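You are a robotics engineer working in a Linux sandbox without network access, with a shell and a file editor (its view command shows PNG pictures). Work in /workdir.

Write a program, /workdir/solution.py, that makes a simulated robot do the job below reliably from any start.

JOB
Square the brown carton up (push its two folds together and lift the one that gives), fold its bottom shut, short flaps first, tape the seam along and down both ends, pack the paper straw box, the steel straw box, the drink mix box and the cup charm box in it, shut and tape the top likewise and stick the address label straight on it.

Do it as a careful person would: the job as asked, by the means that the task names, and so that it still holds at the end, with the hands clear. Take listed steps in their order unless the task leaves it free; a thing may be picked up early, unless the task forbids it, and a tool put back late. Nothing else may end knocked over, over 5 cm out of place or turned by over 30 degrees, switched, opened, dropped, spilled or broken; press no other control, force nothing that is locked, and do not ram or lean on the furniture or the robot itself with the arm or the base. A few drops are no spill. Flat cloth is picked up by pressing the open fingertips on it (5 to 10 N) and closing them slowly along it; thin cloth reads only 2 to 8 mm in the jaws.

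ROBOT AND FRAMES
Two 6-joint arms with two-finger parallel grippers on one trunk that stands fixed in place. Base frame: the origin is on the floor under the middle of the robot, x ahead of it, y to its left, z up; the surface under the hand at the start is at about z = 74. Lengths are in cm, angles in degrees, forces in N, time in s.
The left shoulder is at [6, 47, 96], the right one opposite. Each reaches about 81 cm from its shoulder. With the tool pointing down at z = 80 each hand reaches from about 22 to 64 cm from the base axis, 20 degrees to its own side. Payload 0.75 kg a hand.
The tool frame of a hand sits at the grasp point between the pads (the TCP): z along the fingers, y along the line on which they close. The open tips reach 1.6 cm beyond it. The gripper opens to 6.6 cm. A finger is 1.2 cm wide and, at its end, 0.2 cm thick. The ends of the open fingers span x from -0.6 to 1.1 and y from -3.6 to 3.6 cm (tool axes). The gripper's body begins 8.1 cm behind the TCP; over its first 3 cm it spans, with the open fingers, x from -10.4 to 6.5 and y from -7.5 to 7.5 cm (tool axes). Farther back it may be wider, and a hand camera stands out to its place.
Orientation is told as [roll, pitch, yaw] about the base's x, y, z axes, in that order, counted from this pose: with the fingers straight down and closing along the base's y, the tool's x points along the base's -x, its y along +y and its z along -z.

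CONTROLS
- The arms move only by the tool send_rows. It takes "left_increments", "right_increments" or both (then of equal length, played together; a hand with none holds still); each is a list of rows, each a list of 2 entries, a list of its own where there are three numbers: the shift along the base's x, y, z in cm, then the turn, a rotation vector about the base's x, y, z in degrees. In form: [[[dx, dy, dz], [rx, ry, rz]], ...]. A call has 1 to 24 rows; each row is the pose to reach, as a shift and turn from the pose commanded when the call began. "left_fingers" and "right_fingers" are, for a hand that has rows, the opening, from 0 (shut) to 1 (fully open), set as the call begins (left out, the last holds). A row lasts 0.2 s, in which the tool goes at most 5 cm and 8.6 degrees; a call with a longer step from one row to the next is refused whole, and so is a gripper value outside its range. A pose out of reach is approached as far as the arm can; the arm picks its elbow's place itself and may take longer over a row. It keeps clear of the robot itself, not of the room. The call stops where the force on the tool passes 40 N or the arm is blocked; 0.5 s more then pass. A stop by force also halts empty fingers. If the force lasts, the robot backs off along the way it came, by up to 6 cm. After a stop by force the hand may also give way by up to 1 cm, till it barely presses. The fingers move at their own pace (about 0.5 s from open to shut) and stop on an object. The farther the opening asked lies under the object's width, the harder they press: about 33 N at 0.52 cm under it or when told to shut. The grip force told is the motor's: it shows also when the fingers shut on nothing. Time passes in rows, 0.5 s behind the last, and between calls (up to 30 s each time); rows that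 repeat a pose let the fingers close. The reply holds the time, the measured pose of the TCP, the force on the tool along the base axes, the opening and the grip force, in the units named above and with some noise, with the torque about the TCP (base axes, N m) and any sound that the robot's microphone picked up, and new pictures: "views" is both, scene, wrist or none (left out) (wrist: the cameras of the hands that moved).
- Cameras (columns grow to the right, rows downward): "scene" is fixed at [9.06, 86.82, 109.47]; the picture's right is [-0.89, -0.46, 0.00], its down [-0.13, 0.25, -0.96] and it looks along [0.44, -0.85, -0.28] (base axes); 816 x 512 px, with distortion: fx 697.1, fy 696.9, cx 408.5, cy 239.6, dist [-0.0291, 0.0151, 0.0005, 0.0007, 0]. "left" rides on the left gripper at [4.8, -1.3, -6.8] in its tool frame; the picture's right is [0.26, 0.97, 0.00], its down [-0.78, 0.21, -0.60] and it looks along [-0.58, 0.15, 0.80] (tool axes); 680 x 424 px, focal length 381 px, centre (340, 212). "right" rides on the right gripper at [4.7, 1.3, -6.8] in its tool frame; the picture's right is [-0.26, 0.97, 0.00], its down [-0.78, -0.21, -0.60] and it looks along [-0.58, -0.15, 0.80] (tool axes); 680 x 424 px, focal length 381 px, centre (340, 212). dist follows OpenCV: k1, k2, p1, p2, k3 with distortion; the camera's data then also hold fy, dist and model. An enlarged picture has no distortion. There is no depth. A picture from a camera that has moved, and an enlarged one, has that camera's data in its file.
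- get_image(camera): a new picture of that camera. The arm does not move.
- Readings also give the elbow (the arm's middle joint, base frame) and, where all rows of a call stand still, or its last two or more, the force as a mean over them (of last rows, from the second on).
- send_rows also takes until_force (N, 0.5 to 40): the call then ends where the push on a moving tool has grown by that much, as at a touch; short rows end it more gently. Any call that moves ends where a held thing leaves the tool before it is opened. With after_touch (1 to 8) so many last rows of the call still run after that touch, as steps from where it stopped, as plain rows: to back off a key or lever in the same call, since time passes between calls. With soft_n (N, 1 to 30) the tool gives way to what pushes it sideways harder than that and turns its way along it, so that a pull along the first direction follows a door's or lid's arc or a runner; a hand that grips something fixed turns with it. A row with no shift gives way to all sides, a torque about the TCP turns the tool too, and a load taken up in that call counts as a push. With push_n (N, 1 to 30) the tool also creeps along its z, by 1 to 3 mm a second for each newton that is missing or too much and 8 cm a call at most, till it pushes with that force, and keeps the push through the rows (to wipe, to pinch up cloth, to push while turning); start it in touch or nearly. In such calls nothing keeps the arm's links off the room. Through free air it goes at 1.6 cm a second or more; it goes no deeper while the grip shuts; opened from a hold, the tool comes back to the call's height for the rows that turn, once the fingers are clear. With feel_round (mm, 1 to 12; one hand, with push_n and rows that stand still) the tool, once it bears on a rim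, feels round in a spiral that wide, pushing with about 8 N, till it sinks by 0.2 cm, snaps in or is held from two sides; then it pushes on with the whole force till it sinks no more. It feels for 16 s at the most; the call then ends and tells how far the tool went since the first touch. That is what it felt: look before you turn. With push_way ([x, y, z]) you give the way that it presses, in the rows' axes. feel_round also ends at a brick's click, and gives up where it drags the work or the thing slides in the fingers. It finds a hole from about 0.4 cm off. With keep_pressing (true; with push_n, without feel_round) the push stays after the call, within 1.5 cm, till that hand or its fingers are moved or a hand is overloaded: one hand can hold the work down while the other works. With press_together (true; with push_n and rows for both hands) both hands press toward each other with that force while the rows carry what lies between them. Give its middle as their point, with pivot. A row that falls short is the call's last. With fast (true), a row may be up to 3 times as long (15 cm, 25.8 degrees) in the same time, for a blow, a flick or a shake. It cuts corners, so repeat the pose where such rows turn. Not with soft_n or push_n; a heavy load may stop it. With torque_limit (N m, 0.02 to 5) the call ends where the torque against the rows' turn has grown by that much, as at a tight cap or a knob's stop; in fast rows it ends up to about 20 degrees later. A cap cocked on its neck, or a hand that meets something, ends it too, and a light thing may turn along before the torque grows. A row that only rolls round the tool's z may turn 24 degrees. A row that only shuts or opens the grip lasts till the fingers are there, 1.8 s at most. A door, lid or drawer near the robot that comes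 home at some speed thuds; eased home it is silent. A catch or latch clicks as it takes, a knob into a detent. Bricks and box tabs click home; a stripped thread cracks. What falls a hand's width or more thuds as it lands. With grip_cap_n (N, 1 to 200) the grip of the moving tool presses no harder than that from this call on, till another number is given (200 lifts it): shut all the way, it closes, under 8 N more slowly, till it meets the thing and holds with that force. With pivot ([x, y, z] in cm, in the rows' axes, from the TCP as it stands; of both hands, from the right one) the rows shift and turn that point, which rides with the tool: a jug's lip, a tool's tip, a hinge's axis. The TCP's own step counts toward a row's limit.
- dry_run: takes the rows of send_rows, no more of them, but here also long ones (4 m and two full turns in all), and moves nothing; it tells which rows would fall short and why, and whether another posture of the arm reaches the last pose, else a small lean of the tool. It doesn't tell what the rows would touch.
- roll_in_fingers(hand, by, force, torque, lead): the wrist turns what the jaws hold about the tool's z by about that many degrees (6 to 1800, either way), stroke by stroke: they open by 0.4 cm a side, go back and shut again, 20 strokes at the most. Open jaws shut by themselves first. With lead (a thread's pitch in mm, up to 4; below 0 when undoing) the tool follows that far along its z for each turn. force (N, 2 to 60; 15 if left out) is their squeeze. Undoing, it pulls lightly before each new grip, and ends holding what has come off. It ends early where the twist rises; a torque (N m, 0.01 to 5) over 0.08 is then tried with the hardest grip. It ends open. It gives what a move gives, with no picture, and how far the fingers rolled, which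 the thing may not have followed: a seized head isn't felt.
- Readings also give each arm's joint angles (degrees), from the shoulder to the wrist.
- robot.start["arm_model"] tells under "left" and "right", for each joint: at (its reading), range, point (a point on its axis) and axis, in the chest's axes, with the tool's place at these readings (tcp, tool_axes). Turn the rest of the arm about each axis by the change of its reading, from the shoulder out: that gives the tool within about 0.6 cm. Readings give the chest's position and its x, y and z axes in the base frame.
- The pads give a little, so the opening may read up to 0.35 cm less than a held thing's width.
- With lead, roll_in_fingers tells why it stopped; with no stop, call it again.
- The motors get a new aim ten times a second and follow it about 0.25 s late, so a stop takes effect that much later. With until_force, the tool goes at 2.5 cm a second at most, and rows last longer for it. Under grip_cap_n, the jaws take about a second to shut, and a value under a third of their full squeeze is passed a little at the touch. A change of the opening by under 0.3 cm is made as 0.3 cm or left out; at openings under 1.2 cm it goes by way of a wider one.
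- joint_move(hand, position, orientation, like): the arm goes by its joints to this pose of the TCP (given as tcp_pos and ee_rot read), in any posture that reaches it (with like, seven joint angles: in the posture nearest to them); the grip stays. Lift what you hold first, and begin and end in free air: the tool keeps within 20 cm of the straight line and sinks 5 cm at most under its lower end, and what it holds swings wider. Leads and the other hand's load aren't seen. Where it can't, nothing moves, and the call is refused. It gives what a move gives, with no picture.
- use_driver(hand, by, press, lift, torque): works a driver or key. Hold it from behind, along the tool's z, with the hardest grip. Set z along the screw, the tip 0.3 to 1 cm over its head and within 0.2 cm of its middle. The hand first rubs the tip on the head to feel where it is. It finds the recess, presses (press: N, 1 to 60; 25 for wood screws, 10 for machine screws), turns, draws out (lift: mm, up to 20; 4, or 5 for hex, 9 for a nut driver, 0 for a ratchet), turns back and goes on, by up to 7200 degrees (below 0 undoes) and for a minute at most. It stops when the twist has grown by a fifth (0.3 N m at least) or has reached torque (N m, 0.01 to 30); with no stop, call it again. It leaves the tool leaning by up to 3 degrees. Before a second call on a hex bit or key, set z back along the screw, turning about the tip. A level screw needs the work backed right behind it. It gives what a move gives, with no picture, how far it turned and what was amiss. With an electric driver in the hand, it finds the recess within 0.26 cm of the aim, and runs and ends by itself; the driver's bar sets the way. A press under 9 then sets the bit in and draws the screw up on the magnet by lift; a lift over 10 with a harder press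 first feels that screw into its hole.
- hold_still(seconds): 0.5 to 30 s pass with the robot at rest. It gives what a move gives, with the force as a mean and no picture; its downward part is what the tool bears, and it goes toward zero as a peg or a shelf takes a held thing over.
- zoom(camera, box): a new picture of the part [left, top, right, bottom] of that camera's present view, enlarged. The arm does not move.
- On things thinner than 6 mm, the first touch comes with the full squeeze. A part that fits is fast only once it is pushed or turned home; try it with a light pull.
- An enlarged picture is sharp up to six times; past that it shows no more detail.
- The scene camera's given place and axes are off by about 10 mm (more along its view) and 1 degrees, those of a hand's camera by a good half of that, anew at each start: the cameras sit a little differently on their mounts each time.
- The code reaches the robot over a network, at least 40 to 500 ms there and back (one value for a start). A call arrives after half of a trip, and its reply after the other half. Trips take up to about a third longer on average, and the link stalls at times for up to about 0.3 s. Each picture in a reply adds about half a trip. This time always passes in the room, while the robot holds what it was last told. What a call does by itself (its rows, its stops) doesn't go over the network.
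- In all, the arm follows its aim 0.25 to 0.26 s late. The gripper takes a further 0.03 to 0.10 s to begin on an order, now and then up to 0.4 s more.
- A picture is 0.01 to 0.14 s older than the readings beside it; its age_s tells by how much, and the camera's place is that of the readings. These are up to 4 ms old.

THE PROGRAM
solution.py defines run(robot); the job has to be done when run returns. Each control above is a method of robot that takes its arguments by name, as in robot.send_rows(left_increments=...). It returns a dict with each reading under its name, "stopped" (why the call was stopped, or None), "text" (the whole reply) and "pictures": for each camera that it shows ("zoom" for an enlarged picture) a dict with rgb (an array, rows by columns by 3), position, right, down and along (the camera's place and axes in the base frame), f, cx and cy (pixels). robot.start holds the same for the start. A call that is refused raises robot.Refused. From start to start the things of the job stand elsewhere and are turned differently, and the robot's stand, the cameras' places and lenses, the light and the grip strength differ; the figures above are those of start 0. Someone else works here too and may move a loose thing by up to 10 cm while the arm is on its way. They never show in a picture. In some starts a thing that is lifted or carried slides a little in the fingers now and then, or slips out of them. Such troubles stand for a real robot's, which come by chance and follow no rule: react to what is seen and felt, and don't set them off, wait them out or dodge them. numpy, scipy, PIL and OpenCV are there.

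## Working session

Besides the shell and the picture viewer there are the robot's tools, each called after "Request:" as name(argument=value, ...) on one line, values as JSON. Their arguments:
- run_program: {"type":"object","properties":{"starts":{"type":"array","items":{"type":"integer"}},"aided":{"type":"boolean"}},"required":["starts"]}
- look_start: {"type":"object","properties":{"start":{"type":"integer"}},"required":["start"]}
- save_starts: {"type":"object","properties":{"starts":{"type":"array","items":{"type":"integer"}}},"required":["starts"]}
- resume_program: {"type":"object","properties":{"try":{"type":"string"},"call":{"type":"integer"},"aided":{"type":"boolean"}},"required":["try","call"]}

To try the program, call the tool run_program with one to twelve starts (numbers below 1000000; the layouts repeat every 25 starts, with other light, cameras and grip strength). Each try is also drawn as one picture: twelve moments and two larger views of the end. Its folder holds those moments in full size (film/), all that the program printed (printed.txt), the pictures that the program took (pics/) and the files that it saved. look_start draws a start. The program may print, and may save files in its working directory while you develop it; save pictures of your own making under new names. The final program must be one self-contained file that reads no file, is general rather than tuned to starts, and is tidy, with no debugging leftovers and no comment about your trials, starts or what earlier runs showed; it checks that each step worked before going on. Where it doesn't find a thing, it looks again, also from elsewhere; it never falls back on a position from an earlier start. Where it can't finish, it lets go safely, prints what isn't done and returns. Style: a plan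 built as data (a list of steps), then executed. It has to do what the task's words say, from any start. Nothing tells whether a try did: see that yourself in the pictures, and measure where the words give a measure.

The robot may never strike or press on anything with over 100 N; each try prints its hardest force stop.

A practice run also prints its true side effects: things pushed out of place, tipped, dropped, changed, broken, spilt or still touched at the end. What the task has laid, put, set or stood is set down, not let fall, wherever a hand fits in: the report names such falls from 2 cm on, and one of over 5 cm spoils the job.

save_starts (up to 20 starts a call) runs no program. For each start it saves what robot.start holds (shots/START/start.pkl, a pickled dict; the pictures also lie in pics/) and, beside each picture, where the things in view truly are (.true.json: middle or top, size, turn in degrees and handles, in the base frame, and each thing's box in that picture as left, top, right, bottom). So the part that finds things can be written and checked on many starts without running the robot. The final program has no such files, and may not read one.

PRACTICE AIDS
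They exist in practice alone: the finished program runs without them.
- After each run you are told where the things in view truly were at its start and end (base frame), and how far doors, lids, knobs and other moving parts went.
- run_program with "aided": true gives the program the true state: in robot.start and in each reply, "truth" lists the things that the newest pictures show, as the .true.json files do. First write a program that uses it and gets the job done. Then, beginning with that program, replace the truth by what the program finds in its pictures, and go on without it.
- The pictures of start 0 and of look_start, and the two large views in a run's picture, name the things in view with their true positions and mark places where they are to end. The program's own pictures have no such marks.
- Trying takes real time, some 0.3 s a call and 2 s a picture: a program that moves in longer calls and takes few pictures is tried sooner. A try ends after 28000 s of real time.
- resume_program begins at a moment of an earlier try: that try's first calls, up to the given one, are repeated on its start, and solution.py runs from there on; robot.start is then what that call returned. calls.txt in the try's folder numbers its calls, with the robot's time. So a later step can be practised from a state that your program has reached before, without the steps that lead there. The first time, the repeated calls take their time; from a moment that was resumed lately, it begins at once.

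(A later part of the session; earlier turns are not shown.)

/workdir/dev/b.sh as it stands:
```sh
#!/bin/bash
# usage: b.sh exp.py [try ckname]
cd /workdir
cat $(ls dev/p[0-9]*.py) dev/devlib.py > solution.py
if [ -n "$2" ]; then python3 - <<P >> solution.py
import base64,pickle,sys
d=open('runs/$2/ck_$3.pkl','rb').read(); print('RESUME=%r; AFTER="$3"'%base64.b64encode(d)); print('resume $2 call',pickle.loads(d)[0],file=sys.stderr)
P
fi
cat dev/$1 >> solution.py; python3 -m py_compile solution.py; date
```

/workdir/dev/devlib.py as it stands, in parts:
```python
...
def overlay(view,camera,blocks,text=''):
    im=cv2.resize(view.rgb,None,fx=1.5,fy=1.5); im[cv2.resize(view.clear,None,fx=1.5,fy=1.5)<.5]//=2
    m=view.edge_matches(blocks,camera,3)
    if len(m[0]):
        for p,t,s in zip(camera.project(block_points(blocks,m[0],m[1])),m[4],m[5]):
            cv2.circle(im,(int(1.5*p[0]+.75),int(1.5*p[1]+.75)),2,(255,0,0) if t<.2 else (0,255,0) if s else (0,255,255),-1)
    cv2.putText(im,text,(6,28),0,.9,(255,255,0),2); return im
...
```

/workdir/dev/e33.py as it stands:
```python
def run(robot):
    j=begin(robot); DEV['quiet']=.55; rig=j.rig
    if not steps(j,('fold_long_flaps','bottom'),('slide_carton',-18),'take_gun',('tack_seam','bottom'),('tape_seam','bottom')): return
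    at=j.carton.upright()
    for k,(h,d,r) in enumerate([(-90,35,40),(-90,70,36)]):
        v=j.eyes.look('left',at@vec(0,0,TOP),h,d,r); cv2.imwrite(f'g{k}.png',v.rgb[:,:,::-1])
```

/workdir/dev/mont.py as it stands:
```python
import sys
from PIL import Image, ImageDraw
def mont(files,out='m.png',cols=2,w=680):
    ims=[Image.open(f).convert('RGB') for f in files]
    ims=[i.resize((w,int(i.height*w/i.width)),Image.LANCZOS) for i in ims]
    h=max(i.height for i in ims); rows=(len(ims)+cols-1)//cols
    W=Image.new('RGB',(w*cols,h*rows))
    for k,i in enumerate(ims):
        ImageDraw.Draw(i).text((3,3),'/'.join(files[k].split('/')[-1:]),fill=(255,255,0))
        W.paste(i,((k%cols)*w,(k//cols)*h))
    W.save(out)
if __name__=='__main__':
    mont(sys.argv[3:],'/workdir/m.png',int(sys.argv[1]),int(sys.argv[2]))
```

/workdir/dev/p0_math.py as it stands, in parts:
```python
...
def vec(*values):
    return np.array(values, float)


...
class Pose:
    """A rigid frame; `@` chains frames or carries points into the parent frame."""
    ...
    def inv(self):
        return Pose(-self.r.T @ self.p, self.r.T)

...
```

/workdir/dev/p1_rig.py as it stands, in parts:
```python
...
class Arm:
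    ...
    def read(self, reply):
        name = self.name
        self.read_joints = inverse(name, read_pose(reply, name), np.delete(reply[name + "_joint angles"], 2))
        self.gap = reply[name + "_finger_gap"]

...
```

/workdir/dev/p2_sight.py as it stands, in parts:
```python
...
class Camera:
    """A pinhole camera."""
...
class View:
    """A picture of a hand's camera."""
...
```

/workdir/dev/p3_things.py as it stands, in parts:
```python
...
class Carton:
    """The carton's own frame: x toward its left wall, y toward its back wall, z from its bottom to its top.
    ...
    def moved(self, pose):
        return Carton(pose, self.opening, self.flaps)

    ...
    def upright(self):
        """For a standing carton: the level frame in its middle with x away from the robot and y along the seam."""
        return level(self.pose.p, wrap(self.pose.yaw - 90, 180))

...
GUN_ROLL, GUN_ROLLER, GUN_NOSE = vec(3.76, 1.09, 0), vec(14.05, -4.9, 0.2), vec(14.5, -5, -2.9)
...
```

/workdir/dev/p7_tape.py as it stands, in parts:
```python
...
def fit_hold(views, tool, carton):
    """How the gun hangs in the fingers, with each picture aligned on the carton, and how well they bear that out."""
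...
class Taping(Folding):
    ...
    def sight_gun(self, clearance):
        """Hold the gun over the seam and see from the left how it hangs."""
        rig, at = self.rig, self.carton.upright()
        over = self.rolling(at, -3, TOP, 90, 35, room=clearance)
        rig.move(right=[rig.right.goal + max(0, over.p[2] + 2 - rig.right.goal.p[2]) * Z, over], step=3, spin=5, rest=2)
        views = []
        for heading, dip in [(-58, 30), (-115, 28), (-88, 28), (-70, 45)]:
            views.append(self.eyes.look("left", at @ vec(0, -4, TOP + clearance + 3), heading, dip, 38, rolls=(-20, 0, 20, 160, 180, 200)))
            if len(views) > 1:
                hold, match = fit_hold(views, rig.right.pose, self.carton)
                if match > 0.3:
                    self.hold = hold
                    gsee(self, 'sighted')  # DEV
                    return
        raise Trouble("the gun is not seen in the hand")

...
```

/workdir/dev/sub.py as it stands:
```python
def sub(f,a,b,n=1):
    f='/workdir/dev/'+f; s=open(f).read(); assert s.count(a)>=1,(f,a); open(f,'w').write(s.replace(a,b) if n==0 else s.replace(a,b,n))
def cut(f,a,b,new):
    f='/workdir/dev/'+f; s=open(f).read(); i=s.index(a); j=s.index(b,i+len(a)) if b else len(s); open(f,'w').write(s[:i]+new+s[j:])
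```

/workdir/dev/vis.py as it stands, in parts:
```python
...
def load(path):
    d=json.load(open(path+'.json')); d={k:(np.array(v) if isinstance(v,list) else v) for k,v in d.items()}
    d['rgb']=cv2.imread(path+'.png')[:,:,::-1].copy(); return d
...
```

```bash
cd /workdir; cat > dev/h1.py <<'E'
import pickle,cv2,numpy as np,json,glob,sys
src=''.join(open(f).read() for f in sorted(glob.glob('/workdir/dev/p[0-9]*.py')))+open('/workdir/dev/devlib.py').read()
exec(src); np.set_printoptions(precision=1,suppress=True)
L={}
def dbg(tag,**k): L.update(k)
ims=[]
for d in pickle.load(open(sys.argv[1],'rb')):
    vs=[View(cv2.imdecode(png,1),Camera(Pose(p,r),381,vec(339.5,211.5)),w) for png,p,r,w in d['views']]
    tool=Pose(*d['tool']); c=Carton(Pose(*d['carton'][0]),*d['carton'][1:]); tr=c.moved(Pose(*d['true'])).upright().inv()@(Pose(*d['gun'])@GUN_ROLLER)
    print('true',tr)
    for ix in [(0,4),(0,2),(1,3),(2,4),(0,2,4),(1,2,4),(2,5),(0,1,2,3,4,5)]:
        h,m=fit_hold([vs[i] for i in ix],tool,c); print(ix,'err',c.upright().inv()@(tool@h.inv()@GUN_ROLLER)-tr,round(m,2),round(L['support'],2),L['numbers'])
    ims+=[overlay(v,*b) for v,b in zip(L['views'],L['built'])]
cv2.imwrite('/workdir/m.png',np.vstack([np.hstack([ims[0],ims[2]]),np.hstack([ims[4],ims[8]])])[:,:,::-1])
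E
python3 dev/h1.py runs/085_start6/hold.pkl
```

```text
true [ 0.3 -3.2 10.5]
(0, 4) err [-0.4  0.2  0.3] 0.32 0.59 [ -9.2  -1.4  -1.4  -0.2 114.4   1.1  -0.3   0.1   0.2   0.1   0.2   0.1]
(0, 2) err [-0.4  0.3  0.3] 0.43 0.64 [ -9.2  -1.4  -1.4   0.1 114.5   1.   -0.3   0.1   0.2  -0.1   0.3   0. ]
(1, 3) err [-0.3  0.   0.3] 0.36 0.62 [ -9.1  -1.4  -1.4   0.3 114.4   1.5  -0.1   0.1   0.2   0.1   0.2   0.2]
(2, 4) err [-0.4  0.4  0.2] 0.47 0.63 [ -9.4  -1.5  -1.5   0.1 114.7   1.2  -0.    0.4   0.    0.1   0.2   0. ]
(0, 2, 4) err [-0.4  0.2  0.3] 0.41 0.63 [ -9.2  -1.4  -1.5   0.  114.6   1.1  -0.3   0.1   0.2  -0.1   0.3   0.    0.1   0.2   0.1]
(1, 2, 4) err [-0.4  0.1  0.2] 0.43 0.62 [ -9.2  -1.4  -1.5   0.2 114.7   1.5  -0.1   0.    0.1  -0.1   0.3   0.    0.1   0.2   0.1]
(2, 5) err [-0.4  0.2  0.2] 0.44 0.61 [ -9.3  -1.5  -1.5   0.3 114.7   1.4  -0.1   0.3   0.    0.    0.1   0.1]
(0, 1, 2, 3, 4, 5) err [-0.4 -0.   0.3] 0.37 0.61 [ -9.1  -1.3  -1.5   0.2 114.6   1.3  -0.3   0.1   0.2  -0.1   0.1   0.1  -0.1   0.3   0.    0.1   0.2   0.2   0.1   0.2   0.2  -0.    0.1   0.2]
true [ 0.5  2.3 10.4]
(0, 4) err [-0.7  0.3  0.2] 0.27 0.58 [ -9.2  -1.3  -1.1  -0.6 114.3   1.4  -0.2   0.1   0.2  -0.1   0.2   0.1]
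(0, 2) err [-0.6  0.2  0. ] 0.4 0.66 [ -9.3  -1.3  -1.4   0.1 114.7   1.7  -0.2   0.    0.1  -0.    0.5   0. ]
(1, 3) err [-0.5  0.6 -0. ] 0.41 0.59 [ -9.4  -1.4  -1.3  -1.5 114.2   1.1  -0.1   0.1   0.1   0.1   0.4  -0. ]
(2, 4) err [-0.6  0.6  0.2] 0.38 0.64 [ -9.2  -1.5  -1.5   0.2 115.    1.1  -0.    0.5   0.1  -0.    0.2   0.1]
(0, 2, 4) err [-0.6  0.3  0.1] 0.34 0.61 [ -9.2  -1.3  -1.1  -0.4 114.    1.5  -0.2   0.1   0.2  -0.    0.5   0.   -0.1   0.2   0. ]
(1, 2, 4) err [-0.6  0.5  0.1] 0.37 0.6 [ -9.3  -1.4  -1.3  -0.1 114.4   1.4  -0.1   0.1   0.1  -0.    0.5   0.1  -0.1   0.2   0. ]
(2, 5) err [-0.6  0.8 -0. ] 0.39 0.76 [ -9.5  -1.5  -1.5   0.5 115.2   0.9  -0.    0.5   0.   -0.    0.2   0.2]
(0, 1, 2, 3, 4, 5) err [-0.5  0.3  0. ] 0.35 0.61 [ -9.3  -1.3  -1.3  -0.3 114.3   1.4  -0.2   0.1   0.1  -0.1   0.1   0.1  -0.    0.5   0.    0.1   0.4  -0.   -0.    0.2   0.   -0.1   0.2   0.2]
```

View /workdir/m.png

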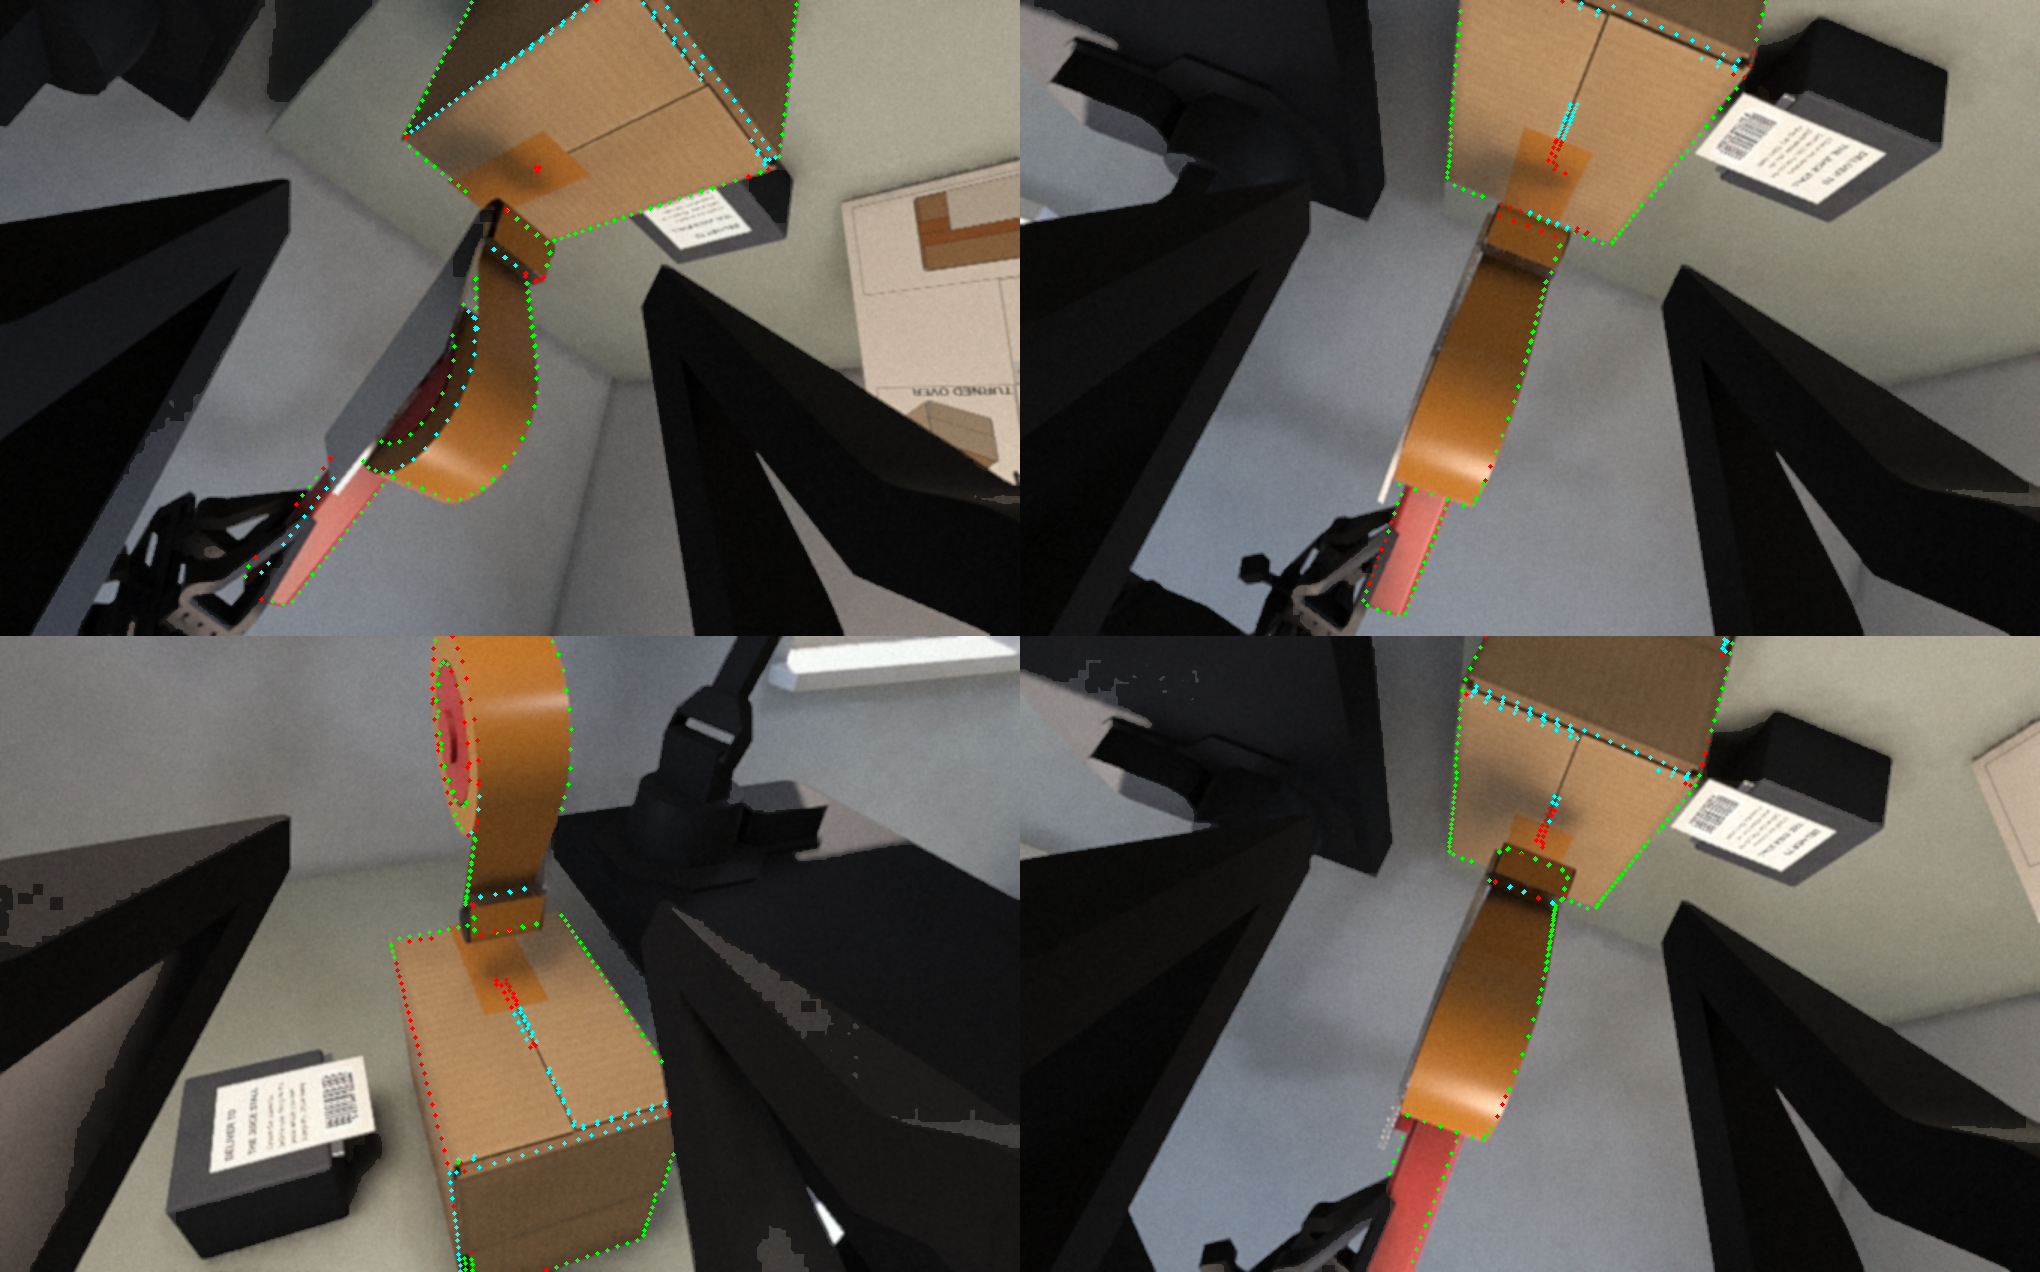

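```bash
cd /workdir; cat > /tmp/e.py <<'E'
exec(open('/workdir/dev/sub.py').read())
sub('p7_tape.py','[(-58, 30), (-115, 28), (-88, 28), (-70, 45)]','[(-65, 30), (-88, 26), (-110, 28), (-80, 45), (-100, 40)]')
sub('p7_tape.py','if len(views) > 1:','if len(views) > 2:')
sub('p7_tape.py','if match > 0.3:','if match > 0.2:')
E
python3 /tmp/e.py; dev/b.sh e33.py 084_start6 tack_seam_bottom
```

```text
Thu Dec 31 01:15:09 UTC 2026resume 084_start6 call 300
```

Request:
resume_program(try="084_start6", call=300, aided=true)

```text
start 6: the program ran to its end; ended at 700 s after 71 calls; force stops 0; side effects: parcel gun is still touched; picture: runs/086_start6/film.png
truly, at the start (base frame, cm): brown carton middle [46.4, 9.2, 74.2], turned -80.0 degrees; paper straw box middle [45.8, 50.0, 76.0], turned -7.0 degrees; brown carton inside top [42.3, 8.4, 81.3], turned -80.0 degrees; steel straw box middle [44.9, 42.8, 75.6], turned -7.0 degrees; drink mix box middle [49.2, 34.8, 76.2], turned -7.0 degrees; cup charm box middle [38.9, 36.1, 75.9], turned -7.0 degrees; address label middle [54.4, -22.0, 81.5], turned -90.0 degrees; red tape gun middle [44.9, -39.5, 76.9], turned 5.0 degrees; white goods tray middle [44.9, 42.7, 74.6], turned -97.0 degrees; brown carton left bottom flap middle [37.9, 11.2, 74.8], turned to 0.0 degrees (shut 90.0, open 0.0); brown carton left wall middle [45.8, 12.6, 74.8], turned to 2.0 degrees (shut 90.0, open 0.0); brown carton front bottom flap middle [38.2, 7.7, 74.2], turned to 0.0 degrees (shut 90.0, open 0.0); brown carton left top flap middle [53.7, 14.0, 74.8], turned to 0.0 degrees (shut 90.0, open 0.0); brown carton front top flap middle [54.7, 10.6, 74.2], turned to 0.0 degrees (shut 90.0, open 0.0)
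truly, at the end (base frame, cm): brown carton middle [30.5, -18.2, 85.9], turned -88.0 degrees; paper straw box middle [45.8, 50.0, 76.0], turned -7.0 degrees; brown carton inside top [37.7, -18.0, 90.1], turned -88.0 degrees; steel straw box middle [44.9, 42.8, 75.6], turned -7.0 degrees; drink mix box middle [49.2, 34.8, 76.2], turned -7.0 degrees; cup charm box middle [38.9, 36.1, 75.9], turned -7.0 degrees; address label middle [54.4, -22.0, 81.5], turned -90.0 degrees; red tape gun middle [37.1, -38.9, 113.5], turned 89.0 degrees; brown carton left bottom flap middle [37.4, -10.8, 90.3], turned to 90.0 degrees (shut 90.0, open 0.0); brown carton front bottom flap middle [34.1, -18.1, 90.7], turned to 90.3 degrees (shut 90.0, open 0.0); brown carton back bottom flap middle [41.3, -17.8, 90.7], turned to 90.3 degrees (shut 90.0, open 0.0); brown carton left wall middle [37.3, -7.3, 85.9], turned to 90.2 degrees (shut 90.0, open 0.0); brown carton right bottom flap middle [37.9, -25.0, 90.3], turned to 90.0 degrees (shut 90.0, open 0.0); brown carton back wall middle [44.9, -17.6, 85.9], turned to 89.8 degrees (shut 90.0, open 0.0); brown carton right wall middle [38.1, -28.6, 85.9], turned to 90.2 degrees (shut 90.0, open 0.0); brown carton left top flap middle [37.3, -7.3, 77.9], turned to 0.0 degrees (shut 90.0, open 0.0)
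truly, parts that move: brown carton left bottom flap turns from 90 (shut) to 0 (open) degrees: 0 at the start, 0 to 90 on the way, 90 at the end; brown carton left wall turns from 90 (shut) to 0 (open) degrees: 2 at the start, 2 to 90.2 on the way, 90.2 at the end; brown carton front bottom flap turns from 90 (shut) to 0 (open) degrees: 0 at the start, 0 to 90.3 on the way, 90.3 at the end; brown carton left top flap turns from 90 (shut) to 0 (open) degrees: 0 at the start, 0 to 0 on the way, 0 at the end; brown carton front top flap turns from 90 (shut) to 0 (open) degrees: 0 at the start, 0 to 2.3 on the way, 1.9 at the end; brown carton back bottom flap turns from 90 (shut) to 0 (open) degrees: 90.3 at the start, 90.3 to 90.3 on the way, 90.3 at the end; brown carton back wall turns from 90 (shut) to 0 (open) degrees: 89.8 at the start, 89.8 to 89.8 on the way, 89.8 at the end; brown carton back top flap turns from 90 (shut) to 0 (open) degrees: 0.3 at the start, 0 to 0.3 on the way, 0 at the end
flex=-0 roller true=[-0.   7.4  6.4] est=[-0.1  6.8  6.4] steer=0.2 g=2.17 m=59 c=[-0.5 -0.1] f=[90, 90, 2, 0]
  gun (4, 5.0, 10) d=-0.1  rip #340 hold=[-9.2 -1.4 -1.2] b=115.1 flex=0 roller true=[-0.1  4.3  6.3] est=[-0.1  3.7  6.4] steer=0.2 g=2.17 m=63 c=[-0.5 -0.1] f=[90, 90, 2, 0]
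  gun (0, 5.0, 10) d=-0.2  rip #342 hold=[-9.3 -1.4 -1.1] b=114.6 flex=-0 roller true=[0.2 0.2 6.3] est=[ 0.1 -0.6  6.2] steer=0.4 g=2.17 m=64 c=[-0.5 -0.1] f=[90, 90, 2, 0]
  gun (-4, 5.0, 10) d=-0.1  rip, rip #344 hold=[-9.3 -1.3 -1. ] b=114.8 flex=-4 roller true=[-0.1 -3.9  6.2] est=[-0.1 -5.8  5.5] steer=1.1 g=2.24 m=61 c=[-0.5 -0.1] f=[90, 90, 2, 0]
  gun (-7, 5.0, 10) d=0.1  rip #346 hold=[-9.3 -1.4 -0.9] b=114.8 flex=-5 roller true=[ 0.  -6.6  6.3] est=[ 0.1 -9.   5.2] steer=1.8 g=2.27 m=57 c=[-0.5 -0.1] f=[90, 90, 2, 0]
  gun (-10.4, 5.0, 10) d=0.2  rip #348 hold=[-9.2 -1.4 -1. ] b=115.0 flex=-5 roller true=[ 0.  -9.4  6.3] est=[  0.  -11.8   5. ] steer=1.7 g=2.27 m=52 c=[-0.5 -0.1] f=[90, 90, 2, 0]
  gun (-10.4, 5.0, 0) d=0.0  #350 hold=[-9.4 -1.5 -1. ] b=114.9 flex=1 roller true=[ 0.4 -9.4  7.6] est=[ 0.4 -9.7  7.8] steer=0.4 g=2.17 m=49 c=[-0.5 -0.1] f=[90, 90, 2, 0]
  gun (-10.9, 5.0, 0) d=0.0  #352 hold=[-9.4 -1.5 -1. ] b=114.7 flex=1 roller true=[ -0.1 -12.1   8.1] est=[ -0.  -12.5   8.2] steer=0.4 g=2.17 m=39 c=[-0.5 -0.1] f=[90, 90, 2, 0]
  gun (-10.9, 2.7, 0) d=0.0  #354 hold=[-9.4 -1.5 -0.9] b=114.6 flex=1 roller true=[  0.1 -13.    3.7] est=[  0.  -13.4   3.7] steer=0.9 g=2.17 m=40 c=[-0.5 -0.1] f=[90, 90, 2, 0]
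  gun (-10.9, 3, 0) d=0.0  #356 hold=[-9.4 -1.6 -0.9] b=114.8 flex=2 roller true=[  0.1 -12.2   3.6] est=[  0.1 -12.3   4. ] steer=0.3 g=2.17 m=40 c=[-0.5 -0.1] f=[90, 90, 2, 0]
  gun (-10.9, 3.3, 7) d=-0.3  rip #358 hold=[-9.4 -1.6 -1. ] b=114.9 flex=7 roller true=[ -0.9 -12.3   3.5] est=[ -0.1 -10.8   5.4] steer=-2.0 g=2.31 m=39 c=[-0.3  0.2] f=[90, 90, 2, 0]
  gun (-10.9, 3.3, 7) d=-0.4  #360 hold=[-9.3 -1.6 -1. ] b=114.8 flex=7 roller true=[ -1.  -12.3   3.9] est=[ -0.3 -10.8   5.6] steer=-1.9 g=2.27 m=39 c=[-0.2  0.2] f=[90, 90, 2, 0]
  gun (-10.9, 1.2, 7) d=-0.4  rip #362 hold=[-9.3 -1.6 -1. ] b=114.7 flex=6 roller true=[ -0.7 -12.1   2.2] est=[  0.  -10.8   3.8] steer=-2.1 g=2.27 m=41 c=[-0.2  0.2] f=[90, 90, 2, 0]
  gun (-10.9, -0.8, 7) d=-0.4  rip #364 hold=[-9.4 -1.6 -0.9] b=114.4 flex=6 roller true=[ -0.7 -12.1   0.2] est=[  0.  -10.8   1.8] steer=-2.5 g=2.27 m=43 c=[-0.2  0.2] f=[90, 90, 2, 0]
   >> #365 heard: snap
  heard heard: snap
```

```bash
cd /workdir; head -18 runs/086_start6/printed.txt | cut -c1-200; python3 dev/mont.py 2 680 runs/086_start6/g0.png runs/086_start6/g1.png
```

```text
== tape_seam bottom
  gun sighted #309 hold=[-9.2 -1.4 -1. ] b=113.7 flex=2 roller true=[ 0.2 -3.3 10.6] est=[-0.1 -3.  10.8] steer=-0.5 g=2.17 m=56 c=[-0.4 -0.1] f=[90, 90, 0, 0]
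  gun (10.9, 0.2, 0) d=0.0  #316 hold=[-9.1 -1.3 -1.3] b=113.9 flex=2 roller true=[ 0.9 13.2  0.3] est=[ 0.2 13.4  0.4] steer=-0.1 g=2.17 m=50 c=[-0.5 -0.1] f=[90, 90, 1, 0]
  gun (10.9, 0.2, 0) d=0.0  #318 hold=[-9.1 -1.4 -1.3] b=113.9 flex=2 roller true=[ 0.7 12.4  0.3] est=[ 0.  12.8  0.3] steer=-0.0 g=2.17 m=51 c=[-0.5 -0.1] f=[90, 90, 1, 0]
  gun (10.9, 0.2, 7) d=0.2  rip #320 hold=[-9.1 -1.2 -1.2] b=114.8 flex=-5 roller true=[-0.5 12.1  0.5] est=[-0.8  9.4  0.6] steer=0.5 g=2.27 m=42 c=[-0.5 -0.1] f=[90, 90, 2, 0]
  gun (10.9, 0.2, 7) d=0.2  #322 hold=[-9.1 -1.2 -1.3] b=115.4 flex=-6 roller true=[-0.6 12.1  0.4] est=[-0.7  9.4  0.6] steer=1.1 g=2.27 m=42 c=[-0.5 -0.1] f=[90, 90, 2, 0]
  gun (10.9, 2.3, 7) d=0.2  rip #324 hold=[-9.1 -1.2 -1.2] b=114.7 flex=-5 roller true=[ 0.2 12.   2.4] est=[-0.   9.4  2.6] steer=1.7 g=2.27 m=39 c=[-0.5 -0.1] f=[90, 90, 2, 0]
  gun (10.9, 4.4, 7) d=0.2  rip #326 hold=[-9.1 -1.2 -1.2] b=114.6 flex=-5 roller true=[ 0.3 12.1  4.3] est=[-0.   9.4  4.3] steer=1.6 g=2.27 m=38 c=[-0.5 -0.1] f=[90, 90, 2, 0]
  gun (10.9, 4.6, 0) d=0.0  #328 hold=[-9.2 -1.3 -1.3] b=115.9 flex=0 roller true=[ 1.  13.6  4.8] est=[ 1.  13.1  4.9] steer=1.0 g=2.17 m=45 c=[-0.5 -0.1] f=[90, 90, 2, 0]
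  gun (10.9, 5.0, 0) d=0.0  #330 hold=[-9.2 -1.3 -1.3] b=115.8 flex=0 roller true=[-0.  13.1  6.8] est=[ 0.1 12.7  7. ] steer=1.0 g=2.17 m=45 c=[-0.5 -0.1] f=[90, 90, 2, 0]
  gun (10, 5.0, 0) d=0.0  #332 hold=[-9.1 -1.3 -1.2] b=115.9 flex=0 roller true=[ 0.1 10.7  7.2] est=[ 0.3 10.3  7.3] steer=0.1 g=2.17 m=50 c=[-0.5 -0.1] f=[90, 90, 2, 0]
  gun (10, 5.0, 10) d=-0.2  rip #334 hold=[-9.2 -1.3 -1.3] b=116.0 flex=0 roller true=[-0.4 10.1  6.3] est=[-0.2  9.8  6.4] steer=0.9 g=2.17 m=51 c=[-0.5 -0.1] f=[90, 90, 2, 0]
  gun (10, 5.0, 10) d=-0.2  #336 hold=[-9.2 -1.3 -1.3] b=115.2 flex=0 roller true=[-0.3 10.1  6.3] est=[-0.4  9.7  6.4] steer=0.1 g=2.17 m=51 c=[-0.5 -0.1] f=[90, 90, 2, 0]
  gun (7, 5.0, 10) d=-0.2  rip #338 hold=[-9.2 -1.2 -1.2] b=115.1 flex=-0 roller true=[-0.   7.4  6.4] est=[-0.1  6.8  6.4] steer=0.2 g=2.17 m=59 c=[-0.5 -0.1] f=[90, 90, 2, 0]
  gun (4, 5.0, 10) d=-0.1  rip #340 hold=[-9.2 -1.4 -1.2] b=115.1 flex=0 roller true=[-0.1  4.3  6.3] est=[-0.1  3.7  6.4] steer=0.2 g=2.17 m=63 c=[-0.5 -0.1] f=[90, 90, 2, 0]
  gun (0, 5.0, 10) d=-0.2  rip #342 hold=[-9.3 -1.4 -1.1] b=114.6 flex=-0 roller true=[0.2 0.2 6.3] est=[ 0.1 -0.6  6.2] steer=0.4 g=2.17 m=64 c=[-0.5 -0.1] f=[90, 90, 2, 0]
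  gun (-4, 5.0, 10) d=-0.1  rip, rip #344 hold=[-9.3 -1.3 -1. ] b=114.8 flex=-4 roller true=[-0.1 -3.9  6.2] est=[-0.1 -5.8  5.5] steer=1.1 g=2.24 m=61 c=[-0.5 -0.1] f=[90, 90, 2, 0]
  gun (-7, 5.0, 10) d=0.1  rip #346 hold=[-9.3 -1.4 -0.9] b=114.8 flex=-5 roller true=[ 0.  -6.6  6.3] est=[ 0.1 -9.   5.2] steer=1.8 g=2.27 m=57 c=[-0.5 -0.1] f=[90, 90, 2, 0]
```

View /workdir/m.png

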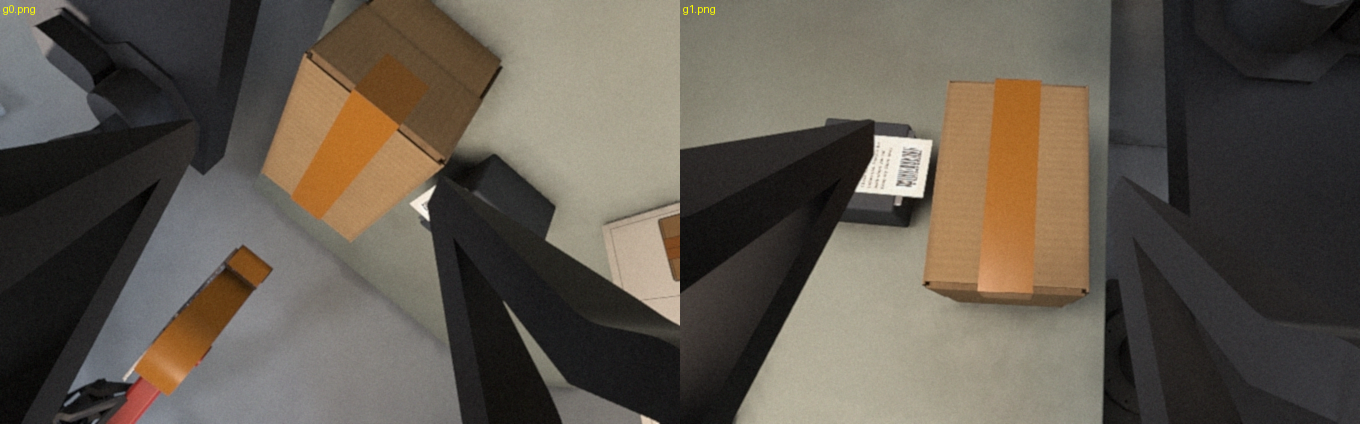

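```bash
cd /workdir
grep -n "def put_gun" -A22 dev/devlib_old.py | cut -c1-220; cat dev/e24.py | cut -c1-240; cat dev/sim.py | cut -c1-220; grep -n "take_gun" -A12 runs/082_start6/printed.txt | cut -c1-200
```

```text
154:def put_gun(b):
155-    G=level([50.9,-44.6,76.9],-2); nose=G@vec(14.5,-5,-2.9)
156-    def tilted(a): return G.turned(turn(G.r[:,1],a),nose)
157-    first=tilted(45)@b.hold; last=G@Pose(b.hold.p*vec(1,1,0)-.3*Z,aim(-Z,-X))
158-    way=[Pose((tilted(a)@b.hold).p*1,first.toward(last,1-a/45).r) for a in (45,35,25,15,7)]+[last]
159-    b.move(right=[first+6*Z],spin=5,rest=1); b.move(right=first,step=1.5,rest=1); rehold(b,'nose')
160-    b.right.load=None
161-    b.move(right=way,step=1.2,spin=4,rest=2); st(b,'laid',['right']); rehold(b,'laid')
162-    b.grip(right=5); b.move(right=last+14*Z); print(gst(zoom_at(b,G.p,40)))
163-def overlay(view,camera,blocks,text=''):
164-    im=cv2.resize(view.rgb,None,fx=2,fy=2); im[cv2.resize(view.clear,None,fx=2,fy=2)<.5]//=2
165-    m=view.edge_matches(blocks,camera,3)
166-    if len(m[0]):
167-        for p,t,s in zip(camera.project(block_points(blocks,m[0],m[1])),m[4],m[5]):
168-            cv2.circle(im,(int(2*p[0]+1),int(2*p[1]+1)),3,(255,0,0) if t<.2 else (0,255,0) if s else (0,255,255),-1)
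169-    cv2.putText(im,text,(6,34),0,1.1,(255,255,0),2); return im
def run(robot):
    b=begin(robot); c=b.carton
    put_gun(b); ck(b,'gunback')
    P=c.pose; ex=P.r[:,0]
    goal=Pose([40,-6,TABLE+5.1],np.column_stack([Y,-X,Z]))
    def hand(h,Q,roll,d,F=0):
        s=1 if h=='left' else -1
        tilt=np.interp(roll,[0,60,120,180],[15,15,0,-28])
        n=s*Q.r[:,0]; up=Q.r[:,2]*-1
        axes=aim(-n*cosd(tilt)-up*sind(tilt),CAM*up)
        return Push(at_tip(Q@vec(s*(10.86+d),0,0.5),axes),-n*F)
    def path(sense):
        out=[]
        for k in range(13):
            r=15*k; out.append((Pose((P.p*(1-k/12)+goal.p*k/12)*vec(1,1,0)+Z*92,turn(Z,(wrap(90-atand(ex[1],ex[0])))*k/12)@turn(ex,sense*r)@P.r),r))
        return out
    best=None
    for CAM in (1,-1):
        for sense in (1,-1):
            m=[ik(h,[hand(h,Q,r,0) for Q,r in path(sense)]) for h in HANDS]
            print(CAM,sense,m,[min(abs(ik(h,hand(h,Q,r,0))[0][4]) for Q,r in path(sense)) for h in HANDS])
            if best is None or min(m[0][1],m[1][1])>best[0]: best=(min(m[0][1],m[1][1]),CAM,sense)
    _,CAM,sense=best; W=path(sense)
    both=lambda Q,r,d,F=0:{h:hand(h,Q,r,d,F) for h in HANDS}
    b.swing(**{h:[hand(h,P,0,4)+14*Z]+[hand(h,Q,r,0) for Q,r in W] for h in HANDS},gaps=dict(left=6.6,right=6.6))
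    b.move(**both(P,0,2),rest=1); b.settle(*HANDS)
    b.move(**both(P,0,0),step=1); b.move(**both(P,0,0,10),rest=2); st(b,'held'); see(b,'held')
    b.move(**both(W[0][0],0,0,10),step=1.5,rest=1); st(b,'up'); see(b,'up',prior=c.moved(W[0][0]))
    for part in (W[1:7],W[7:]):
        b.move(**{h:[hand(h,Q,r,0,10) for Q,r in part] for h in HANDS},spin=6,rest=1); st(b,'rolled'); see(b,'rolled',prior=c.moved(part[-1][0]))
    b.move(**both(goal-.3*Z,180,0,10),step=1.2,rest=1); st(b,'down'); see(b,'down',prior=c.moved(goal))
    b.move(**both(goal,180,0),rest=1); b.move(**both(goal,180,4),step=1.5); b.move(**both(goal+16*Z,180,6)); see(b,'free')
    ck(b,'over')
# kinematic dry run of the steps on all layouts: reach, joint margins, clashes with the fixed things
import sys,json,pickle
exec(open('/workdir/dev/clash.py').read())
np.set_printoptions(precision=1, suppress=True, linewidth=200)
def layout(s):
    t={}
    for f in glob.glob(f'/workdir/shots/{s}/**/*.true.json',recursive=True):
        d=json.load(open(f)); d=d if isinstance(d,list) else d.get('things',d)
        for o in d: t[o['name']]=o
    return t
class Fake:
    def __init__(s,start): s.start=start
def dbg(*a,**k): pass
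def ck(*a): pass
ROWS=[]; HOOK={}
def play(s,paths,gaps=None,**o):
    for h,g in (gaps or {}).items(): s.arms[h].gap=max(g,2.17 if HOOK['step'].startswith('take_gun') else 4 if HOOK['step'].startswith('pack') else .3)
    for row in zip(*paths.values()):
        for h,g in zip(paths,row):
            a=s.arms[h]; old=a.joints; a.sent=a.command_for(g); a.read_joints=a.joints.copy(); a.jump=np.abs(a.joints-old).max()
        ROWS.append((HOOK['step'],J.carton,{h:(a.goal,a.joints,a.gap,getattr(a,'jump',0),h in paths) for h,a in s.arms.items()},HOOK.get('look'),getattr(J,'hold',None)))
def flip(s,arm,joints):
    goal=s.lifted(arm,forward(arm.name,joints),5); arm.joints=inverse(arm.name,goal,joints); arm.read_joints=arm.joints.copy(); arm.goal=goal; HOOK['flips'].append(HOOK['step']+':'+arm.name[0])
Rig.play=play; Rig.flip_wrist=flip; Rig.settle=lambda s,*a,**k:None; Eyes.shoot=lambda s,h:None
def find_carton(s,loose=(),hands=HANDS):
    for h in hands: s.eyes.look(h,s.carton.pose.p,-SIDE[h]*55,52,48)
    s.set_carton(s.carton)
def hover(s,hand,blocks_at,pose,standoff,find): s.rig.travel(**{hand:standoff(pose)},gaps={hand:FULL_GAP}); return pose
Bench.hover=hover
def gsee(*a,**k): pass
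def see(*a,**k): pass
def fit_hold(views,tool,carton): return gun_hold(vec(-9.2,-1.6,-.9,0,HOOK.get('beta',112),0)),1
Bench.find_carton=find_carton; Bench.carton_is_there=lambda s,*h:True
def dry(s,plan,only=None,lim=.8,patch=None):
    global J
    t=layout(s); f=glob.glob(f'/workdir/shots/{s}/start.pkl')[0]; J=j=Job(Fake(pickle.load(open(f,'rb')))); ROWS.clear(); HOOK.update(flips=[],step='park')
    c=t['brown carton']; F=level([*c['centre'][:2],TABLE],c['yaw']+90); j.set_carton(flat_carton(F@Pose((0,-7,0))))
    l=t['address label']; j.label=level(l['centre'],l['yaw']+90); j.gun=j.gun_home=level((*(j.label.p[:2]+(-9,-17)),76.9),0)
    j.goods={k:level(t[k]['centre'],t[k]['yaw']) for k in GOODS}
    fixed=[Box('feeder',j.label,[-3.35,-5.9,-7.5],[8.65,5.9,0]),Box('label',j.label,[-5.7,-3.8,-.1],[5.7,3.8,0]),Box('trunk',Pose(),[-10,-40,60],[12.5,40,90.5]),Box('card',Pose(),[70,-25,74],[80,25,100])]
    goods=[Box(k.split()[0],p,-GOODS[k][0]/2,GOODS[k][0]/2) for k,p in j.goods.items()]; gun=gun_boxes(j.gun)
    j.rig.travel(**PARK)
    if patch: patch(j)
    for n in plan:
        n=n if isinstance(n,tuple) else (n,); HOOK['step']='_'.join(map(str,n)).replace(' ','')
        try: getattr(j,n[0])(*n[1:])
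        except Trouble as e: print(s,n,'TROUBLE',e)
    worst={}; WHEN={}; FIRST={}
    for k,(step,carton,arms,look,hold) in enumerate(ROWS):
        if only and not re.search(only,step): continue
        def note(key,v):
            if v<worst.get((step,key),99): worst[step,key]=v; WHEN[step,key]=k-FIRST.setdefault(step,k)
        FIRST.setdefault(step,k)
        B={}
        for h,(g,q,gap,jump,moved) in arms.items():
            if moved:
                m=joint_margin(q); sp=60.6-span(h,g)
                if m<4: note(h[0]+'.joint%d'%(1+np.argmin(np.minimum(q-JOINT_LOW,JOINT_HIGH-q))),m)
                if sp<1: note(h[0]+'.reach',sp)
                if jump>25: note(h[0]+'.jump',-jump)
            if k%3==0:
                B[h]=hand_boxes(h,g,gap)
                if h=='right' and hold is not None: B[h]+=gun_boxes(g@hold.inv())
        if k%3: continue
        body=[b for b in B['left']+B['right'] if not any(w in b.name for w in ('tip','finger','roller','blade'))]
        for A,Bs in ((body,carton_boxes(carton) if HOOK.get('carton') else []),(B['left'],fixed+goods+B['right']),(B['right'],fixed+(gun if hold is None else [])),([b for b in B['left']+B['right'] if 'tip' not in b.name 
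            for a in A:
                for b in Bs:
                    if np.linalg.norm(a.P.p-b.P.p)-np.linalg.norm(a.h)-np.linalg.norm(b.h)<lim and not ('upper' in a.name and b.name=='trunk'):
                        d=dist(a,b)
                        if d<lim: note(a.name+'/'+b.name,d)
    out={}
    for (step,key),v in worst.items(): out.setdefault(step,[]).append((v,f'{key}:{v:.1f}@{WHEN[step,key]}'))
    print(s,'rows',len(ROWS),'flips',HOOK['flips'],*[f"\n    {k}: {' '.join(x[1] for x in sorted(v)[:6])}" for k,v in out.items()])
9:== take_gun
10-hover #242 sup=0.49 p=[ 45.4 -39.1  76.9] yaw=4.1
11-  gun up #251 hold=[-9.3 -1.5 -0.9] b=110.8 flex=1 roller true=[ 10.8 -26.1  -0.2] est=[ 10.2 -25.7   0.2] steer=2.4 g=2.17 m=54 c=[-0.5 -0.2] f=[43, 40, 0, 0]
12-  gun over #254 hold=[-9.1 -1.4 -1. ] b=113.2 flex=1 roller true=[-0.1 -1.6 14.2] est=[ 0.1 -1.4 14.7] steer=2.1 g=2.17 m=46 c=[-0.5 -0.2] f=[43, 40, 0, 0]
```

```bash
cd /workdir; cat dev/clash.py | cut -c1-260; python3 - <<'E'
import json,glob,numpy as np
for s in range(25):
    t={}
    for f in glob.glob(f'/workdir/shots/{s}/**/*.true.json',recursive=True):
        d=json.load(open(f)); d=d if isinstance(d,list) else d.get('things',d)
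        for o in d: t[o['name']]=o
    print(s,*[f"{k.split()[0]}={np.round(t[k]['centre'][:2]).astype(int).tolist()}/{t[k]['yaw']:.0f}" for k in ('address label','cup charm box','drink mix box','steel straw box','paper straw box','white goods tray') if k in t])
E
```

```text
import glob
for f in sorted(glob.glob('/workdir/dev/p[0-9]*.py'))+['/workdir/dev/devlib.py']: exec(open(f).read())
np.set_printoptions(precision=1, suppress=True, linewidth=200)
_g=np.array([[a,b,c] for a in np.linspace(-1,1,7) for b in np.linspace(-1,1,7) for c in np.linspace(-1,1,7) if sum(abs(v)==1 for v in (a,b,c))>=2])
class Box:
    def __init__(s,name,pose,lo,hi):
        lo,hi=np.array(lo,float),np.array(hi,float); s.name=name; s.P=pose@Pose((lo+hi)/2); s.h=np.abs(hi-lo)/2; s.pts=s.P@(_g*s.h); s.I=s.P.inv()
    def sdf(s,p):
        q=np.abs(s.I@p)-s.h; return np.linalg.norm(np.maximum(q,0),axis=1)+np.minimum(q.max(1),0)
def dist(a,b): return min(a.sdf(b.pts).min(),b.sdf(a.pts).min())
def seg(name,a,b,r):
    z=unit(b-a); R=aim(z,Z if abs(z[2])<.9 else X); return Box(name,Pose(a,R),[-r,-r,0],[r,r,np.linalg.norm(b-a)])
def hand_boxes(h,P,gap=0,arm=True):
    n=h[0]+'.'; B=[]; sy=-1 if h=='left' else 1
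    for s in (1,-1):
        for z0,z1,x0,x1,t in ((1.6,.6,-.6,.7,.45),(.6,-.9,-1.4,1.1,.9),(-.9,-2.6,-2.4,1.6,1.5),(-2.6,-8.1,-3.6,2.2,2.3)):
            B.append(Box(n+('tip' if z0>1 else 'finger'),P,[x0,s*gap/2,z1],[x1,s*(gap/2+t),z0]))
    B+=[Box(n+'cam',P,[3.8,sy*1.3-1,-8.2],[6.2,sy*1.3+1,-6.2]),Box(n+'rail',P,[-3,-7.5,-11],[3,7.5,-8.1]),Box(n+'d405',P,[-10.8,-2.2,-14.5],[-6.3,2.2,-10]),
        Box(n+'palm',P,[-3.6,-3.6,-17],[3.6,3.6,-11])]
    if arm:
        q=ik(h,P)[0]*MIRROR[h]; el=SHOULDER[h]+turn(Z,q[0])@turn(Y,q[1])@UPPER_ARM; w=P@vec(0,0,-19.97)
        B+=[Box(n+'wrist',P,[-4,-4,-24],[4,4,-17]),seg(n+'fore',el,w,3.8),seg(n+'upper',SHOULDER[h],el,4)]
    return B
def gun_boxes(G):
    B=[Box('g.handle',G,[-15.05,-2.7,-1.6],[-2.1,-.68,1.6]),Box('g.roller',G,[13,-6.1,-2.4],[15.2,-3.9,2.8]),Box('g.blade',G,[12.2,-3,-2.4],[12.8,-2.1,2.8])]
    for a in (0,30,60): B.append(Box('g.roll',G@Pose([3.76,1.09,0],turn(Z,a)),[-5.3,-1.5,-2.4],[5.3,1.5,2.6])); B.append(Box('g.roll',G@Pose([3.76,1.09,0],turn(Z,a+90)),[-5.3,-1.5,-2.4],[5.3,1.5,2.6]))
    return B
def carton_boxes(c):
    B=[]
    for w in WALLS:
        L=(LENGTH if w in LONG else WIDTH)/2
        B.append(Box('c.'+w,c.wall(w),[-L,-.18,-4.8],[L,.18,4.8]))
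        for e in ENDS: B.append(Box(f'c.{w}.{e}',c.flap(w,e),[-L,-.18,0],[L,.18,7]))
    return B
TABLEBOX=[Box('table',Pose(),[20,-80,60],[90,80,74])]
def clash(A,B,lim=2.5,skip=()):
    out={}
    for a in A:
        for b in B:
            if np.linalg.norm(a.P.p-b.P.p)-np.linalg.norm(a.h)-np.linalg.norm(b.h)>lim or any(k in a.name or k in b.name for k in skip): continue
            d=dist(a,b)
            if d<lim: out[a.name,b.name]=min(d,out.get((a.name,b.name),9))
    return ' '.join(f'{a}/{b}:{d:.1f}' for (a,b),d in sorted(out.items(),key=lambda t:t[1])[:5])
def span(h,P): return np.linalg.norm(P@vec(0,0,-19.97)-SHOULDER[h])
0 address=[59, -27]/-80 cup=[46, 30]/-4 drink=[57, 30]/-4 steel=[52, 37]/-4 paper=[52, 44]/-4 white=[52, 37]/-94
1 address=[59, -27]/-90 cup=[48, 30]/5 drink=[58, 31]/5 steel=[52, 38]/5 paper=[52, 45]/5 white=[52, 38]/-85
2 address=[58, -27]/-89 cup=[43, 30]/7 drink=[53, 31]/7 steel=[47, 38]/7 paper=[46, 45]/7 white=[47, 38]/-83
3 address=[59, -37]/-80 cup=[43, 22]/-6 drink=[53, 21]/-6 steel=[49, 29]/-6 paper=[50, 36]/-6 white=[49, 29]/-96
4 address=[59, -37]/-90 cup=[47, 21]/-2 drink=[57, 21]/-2 steel=[52, 29]/-2 paper=[52, 36]/-2 white=[52, 28]/-92
5 address=[54, -22]/-83 cup=[39, 36]/7 drink=[49, 37]/7 steel=[43, 44]/7 paper=[42, 51]/7 white=[43, 44]/-83
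6 address=[54, -22]/-90 cup=[39, 36]/-7 drink=[49, 35]/-7 steel=[45, 43]/-7 paper=[46, 50]/-7 white=[45, 43]/-97
7 address=[58, -37]/-86 cup=[45, 21]/12 drink=[55, 23]/12 steel=[49, 29]/12 paper=[47, 36]/12
8 address=[60, -32]/-89 cup=[42, 26]/-8 drink=[52, 24]/-8 steel=[48, 32]/-8 paper=[49, 39]/-8 white=[48, 32]/-98
9 address=[51, -36]/-93 cup=[39, 23]/-7 drink=[50, 21]/-7 steel=[45, 29]/-7 paper=[46, 36]/-7 white=[45, 29]/-97
10 address=[54, -32]/-88 cup=[36, 26]/-10 drink=[47, 24]/-10 steel=[43, 32]/-10 paper=[44, 40]/-10 white=[43, 32]/-100
11 address=[52, -37]/-84 cup=[42, 20]/10 drink=[52, 22]/10 steel=[46, 28]/10 paper=[45, 35]/10 white=[46, 28]/-80
12 address=[56, -42]/-81 cup=[44, 16]/-5 drink=[55, 15]/-5 steel=[50, 23]/-5 paper=[51, 30]/-5
13 address=[53, -37]/-88 cup=[37, 22]/-4 drink=[47, 22]/-4 steel=[42, 29]/-4 paper=[43, 36]/-4 white=[42, 29]/-94
14 address=[54, -27]/-90 cup=[36, 33]/-13 drink=[46, 30]/-13 steel=[43, 39]/-13 paper=[44, 46]/-13 white=[43, 39]/-103
15 address=[59, -36]/-87 cup=[48, 20]/10 drink=[58, 22]/10 steel=[51, 28]/10 paper=[50, 35]/10 white=[51, 28]/-80
16 address=[52, -26]/-86 cup=[41, 31]/-5 drink=[51, 30]/-5 steel=[47, 38]/-5 paper=[48, 45]/-5 white=[47, 38]/-95
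17 address=[53, -38]/-87 cup=[38, 21]/2 drink=[48, 21]/2 steel=[43, 28]/2 paper=[43, 36]/2
18 address=[53, -26]/-85 cup=[38, 29]/2 drink=[48, 30]/2 steel=[43, 37]/2 paper=[42, 44]/2 white=[43, 37]/-88
19 address=[52, -37]/-87 cup=[41, 19]/8 drink=[51, 21]/8 steel=[45, 27]/8 paper=[44, 34]/8
20 address=[54, -32]/-90 cup=[39, 26]/16 drink=[49, 28]/16 steel=[42, 34]/16 paper=[40, 41]/16 white=[42, 34]/-74
21 address=[55, -32]/-83 cup=[44, 24]/13 drink=[54, 27]/13 steel=[47, 33]/13 paper=[46, 40]/13 white=[47, 33]/-77
22 address=[54, -27]/-90 cup=[40, 30]/1 drink=[50, 31]/1 steel=[45, 38]/1 paper=[45, 45]/1 white=[45, 38]/-89
23 address=[54, -32]/-85 cup=[41, 25]/1 drink=[52, 25]/1 steel=[46, 32]/1 paper=[46, 39]/1 white=[46, 32]/-89
24 address=[52, -32]/-93 cup=[39, 25]/16 drink=[49, 28]/16 steel=[42, 34]/16 paper=[40, 41]/16 white=[42, 34]/-74
```

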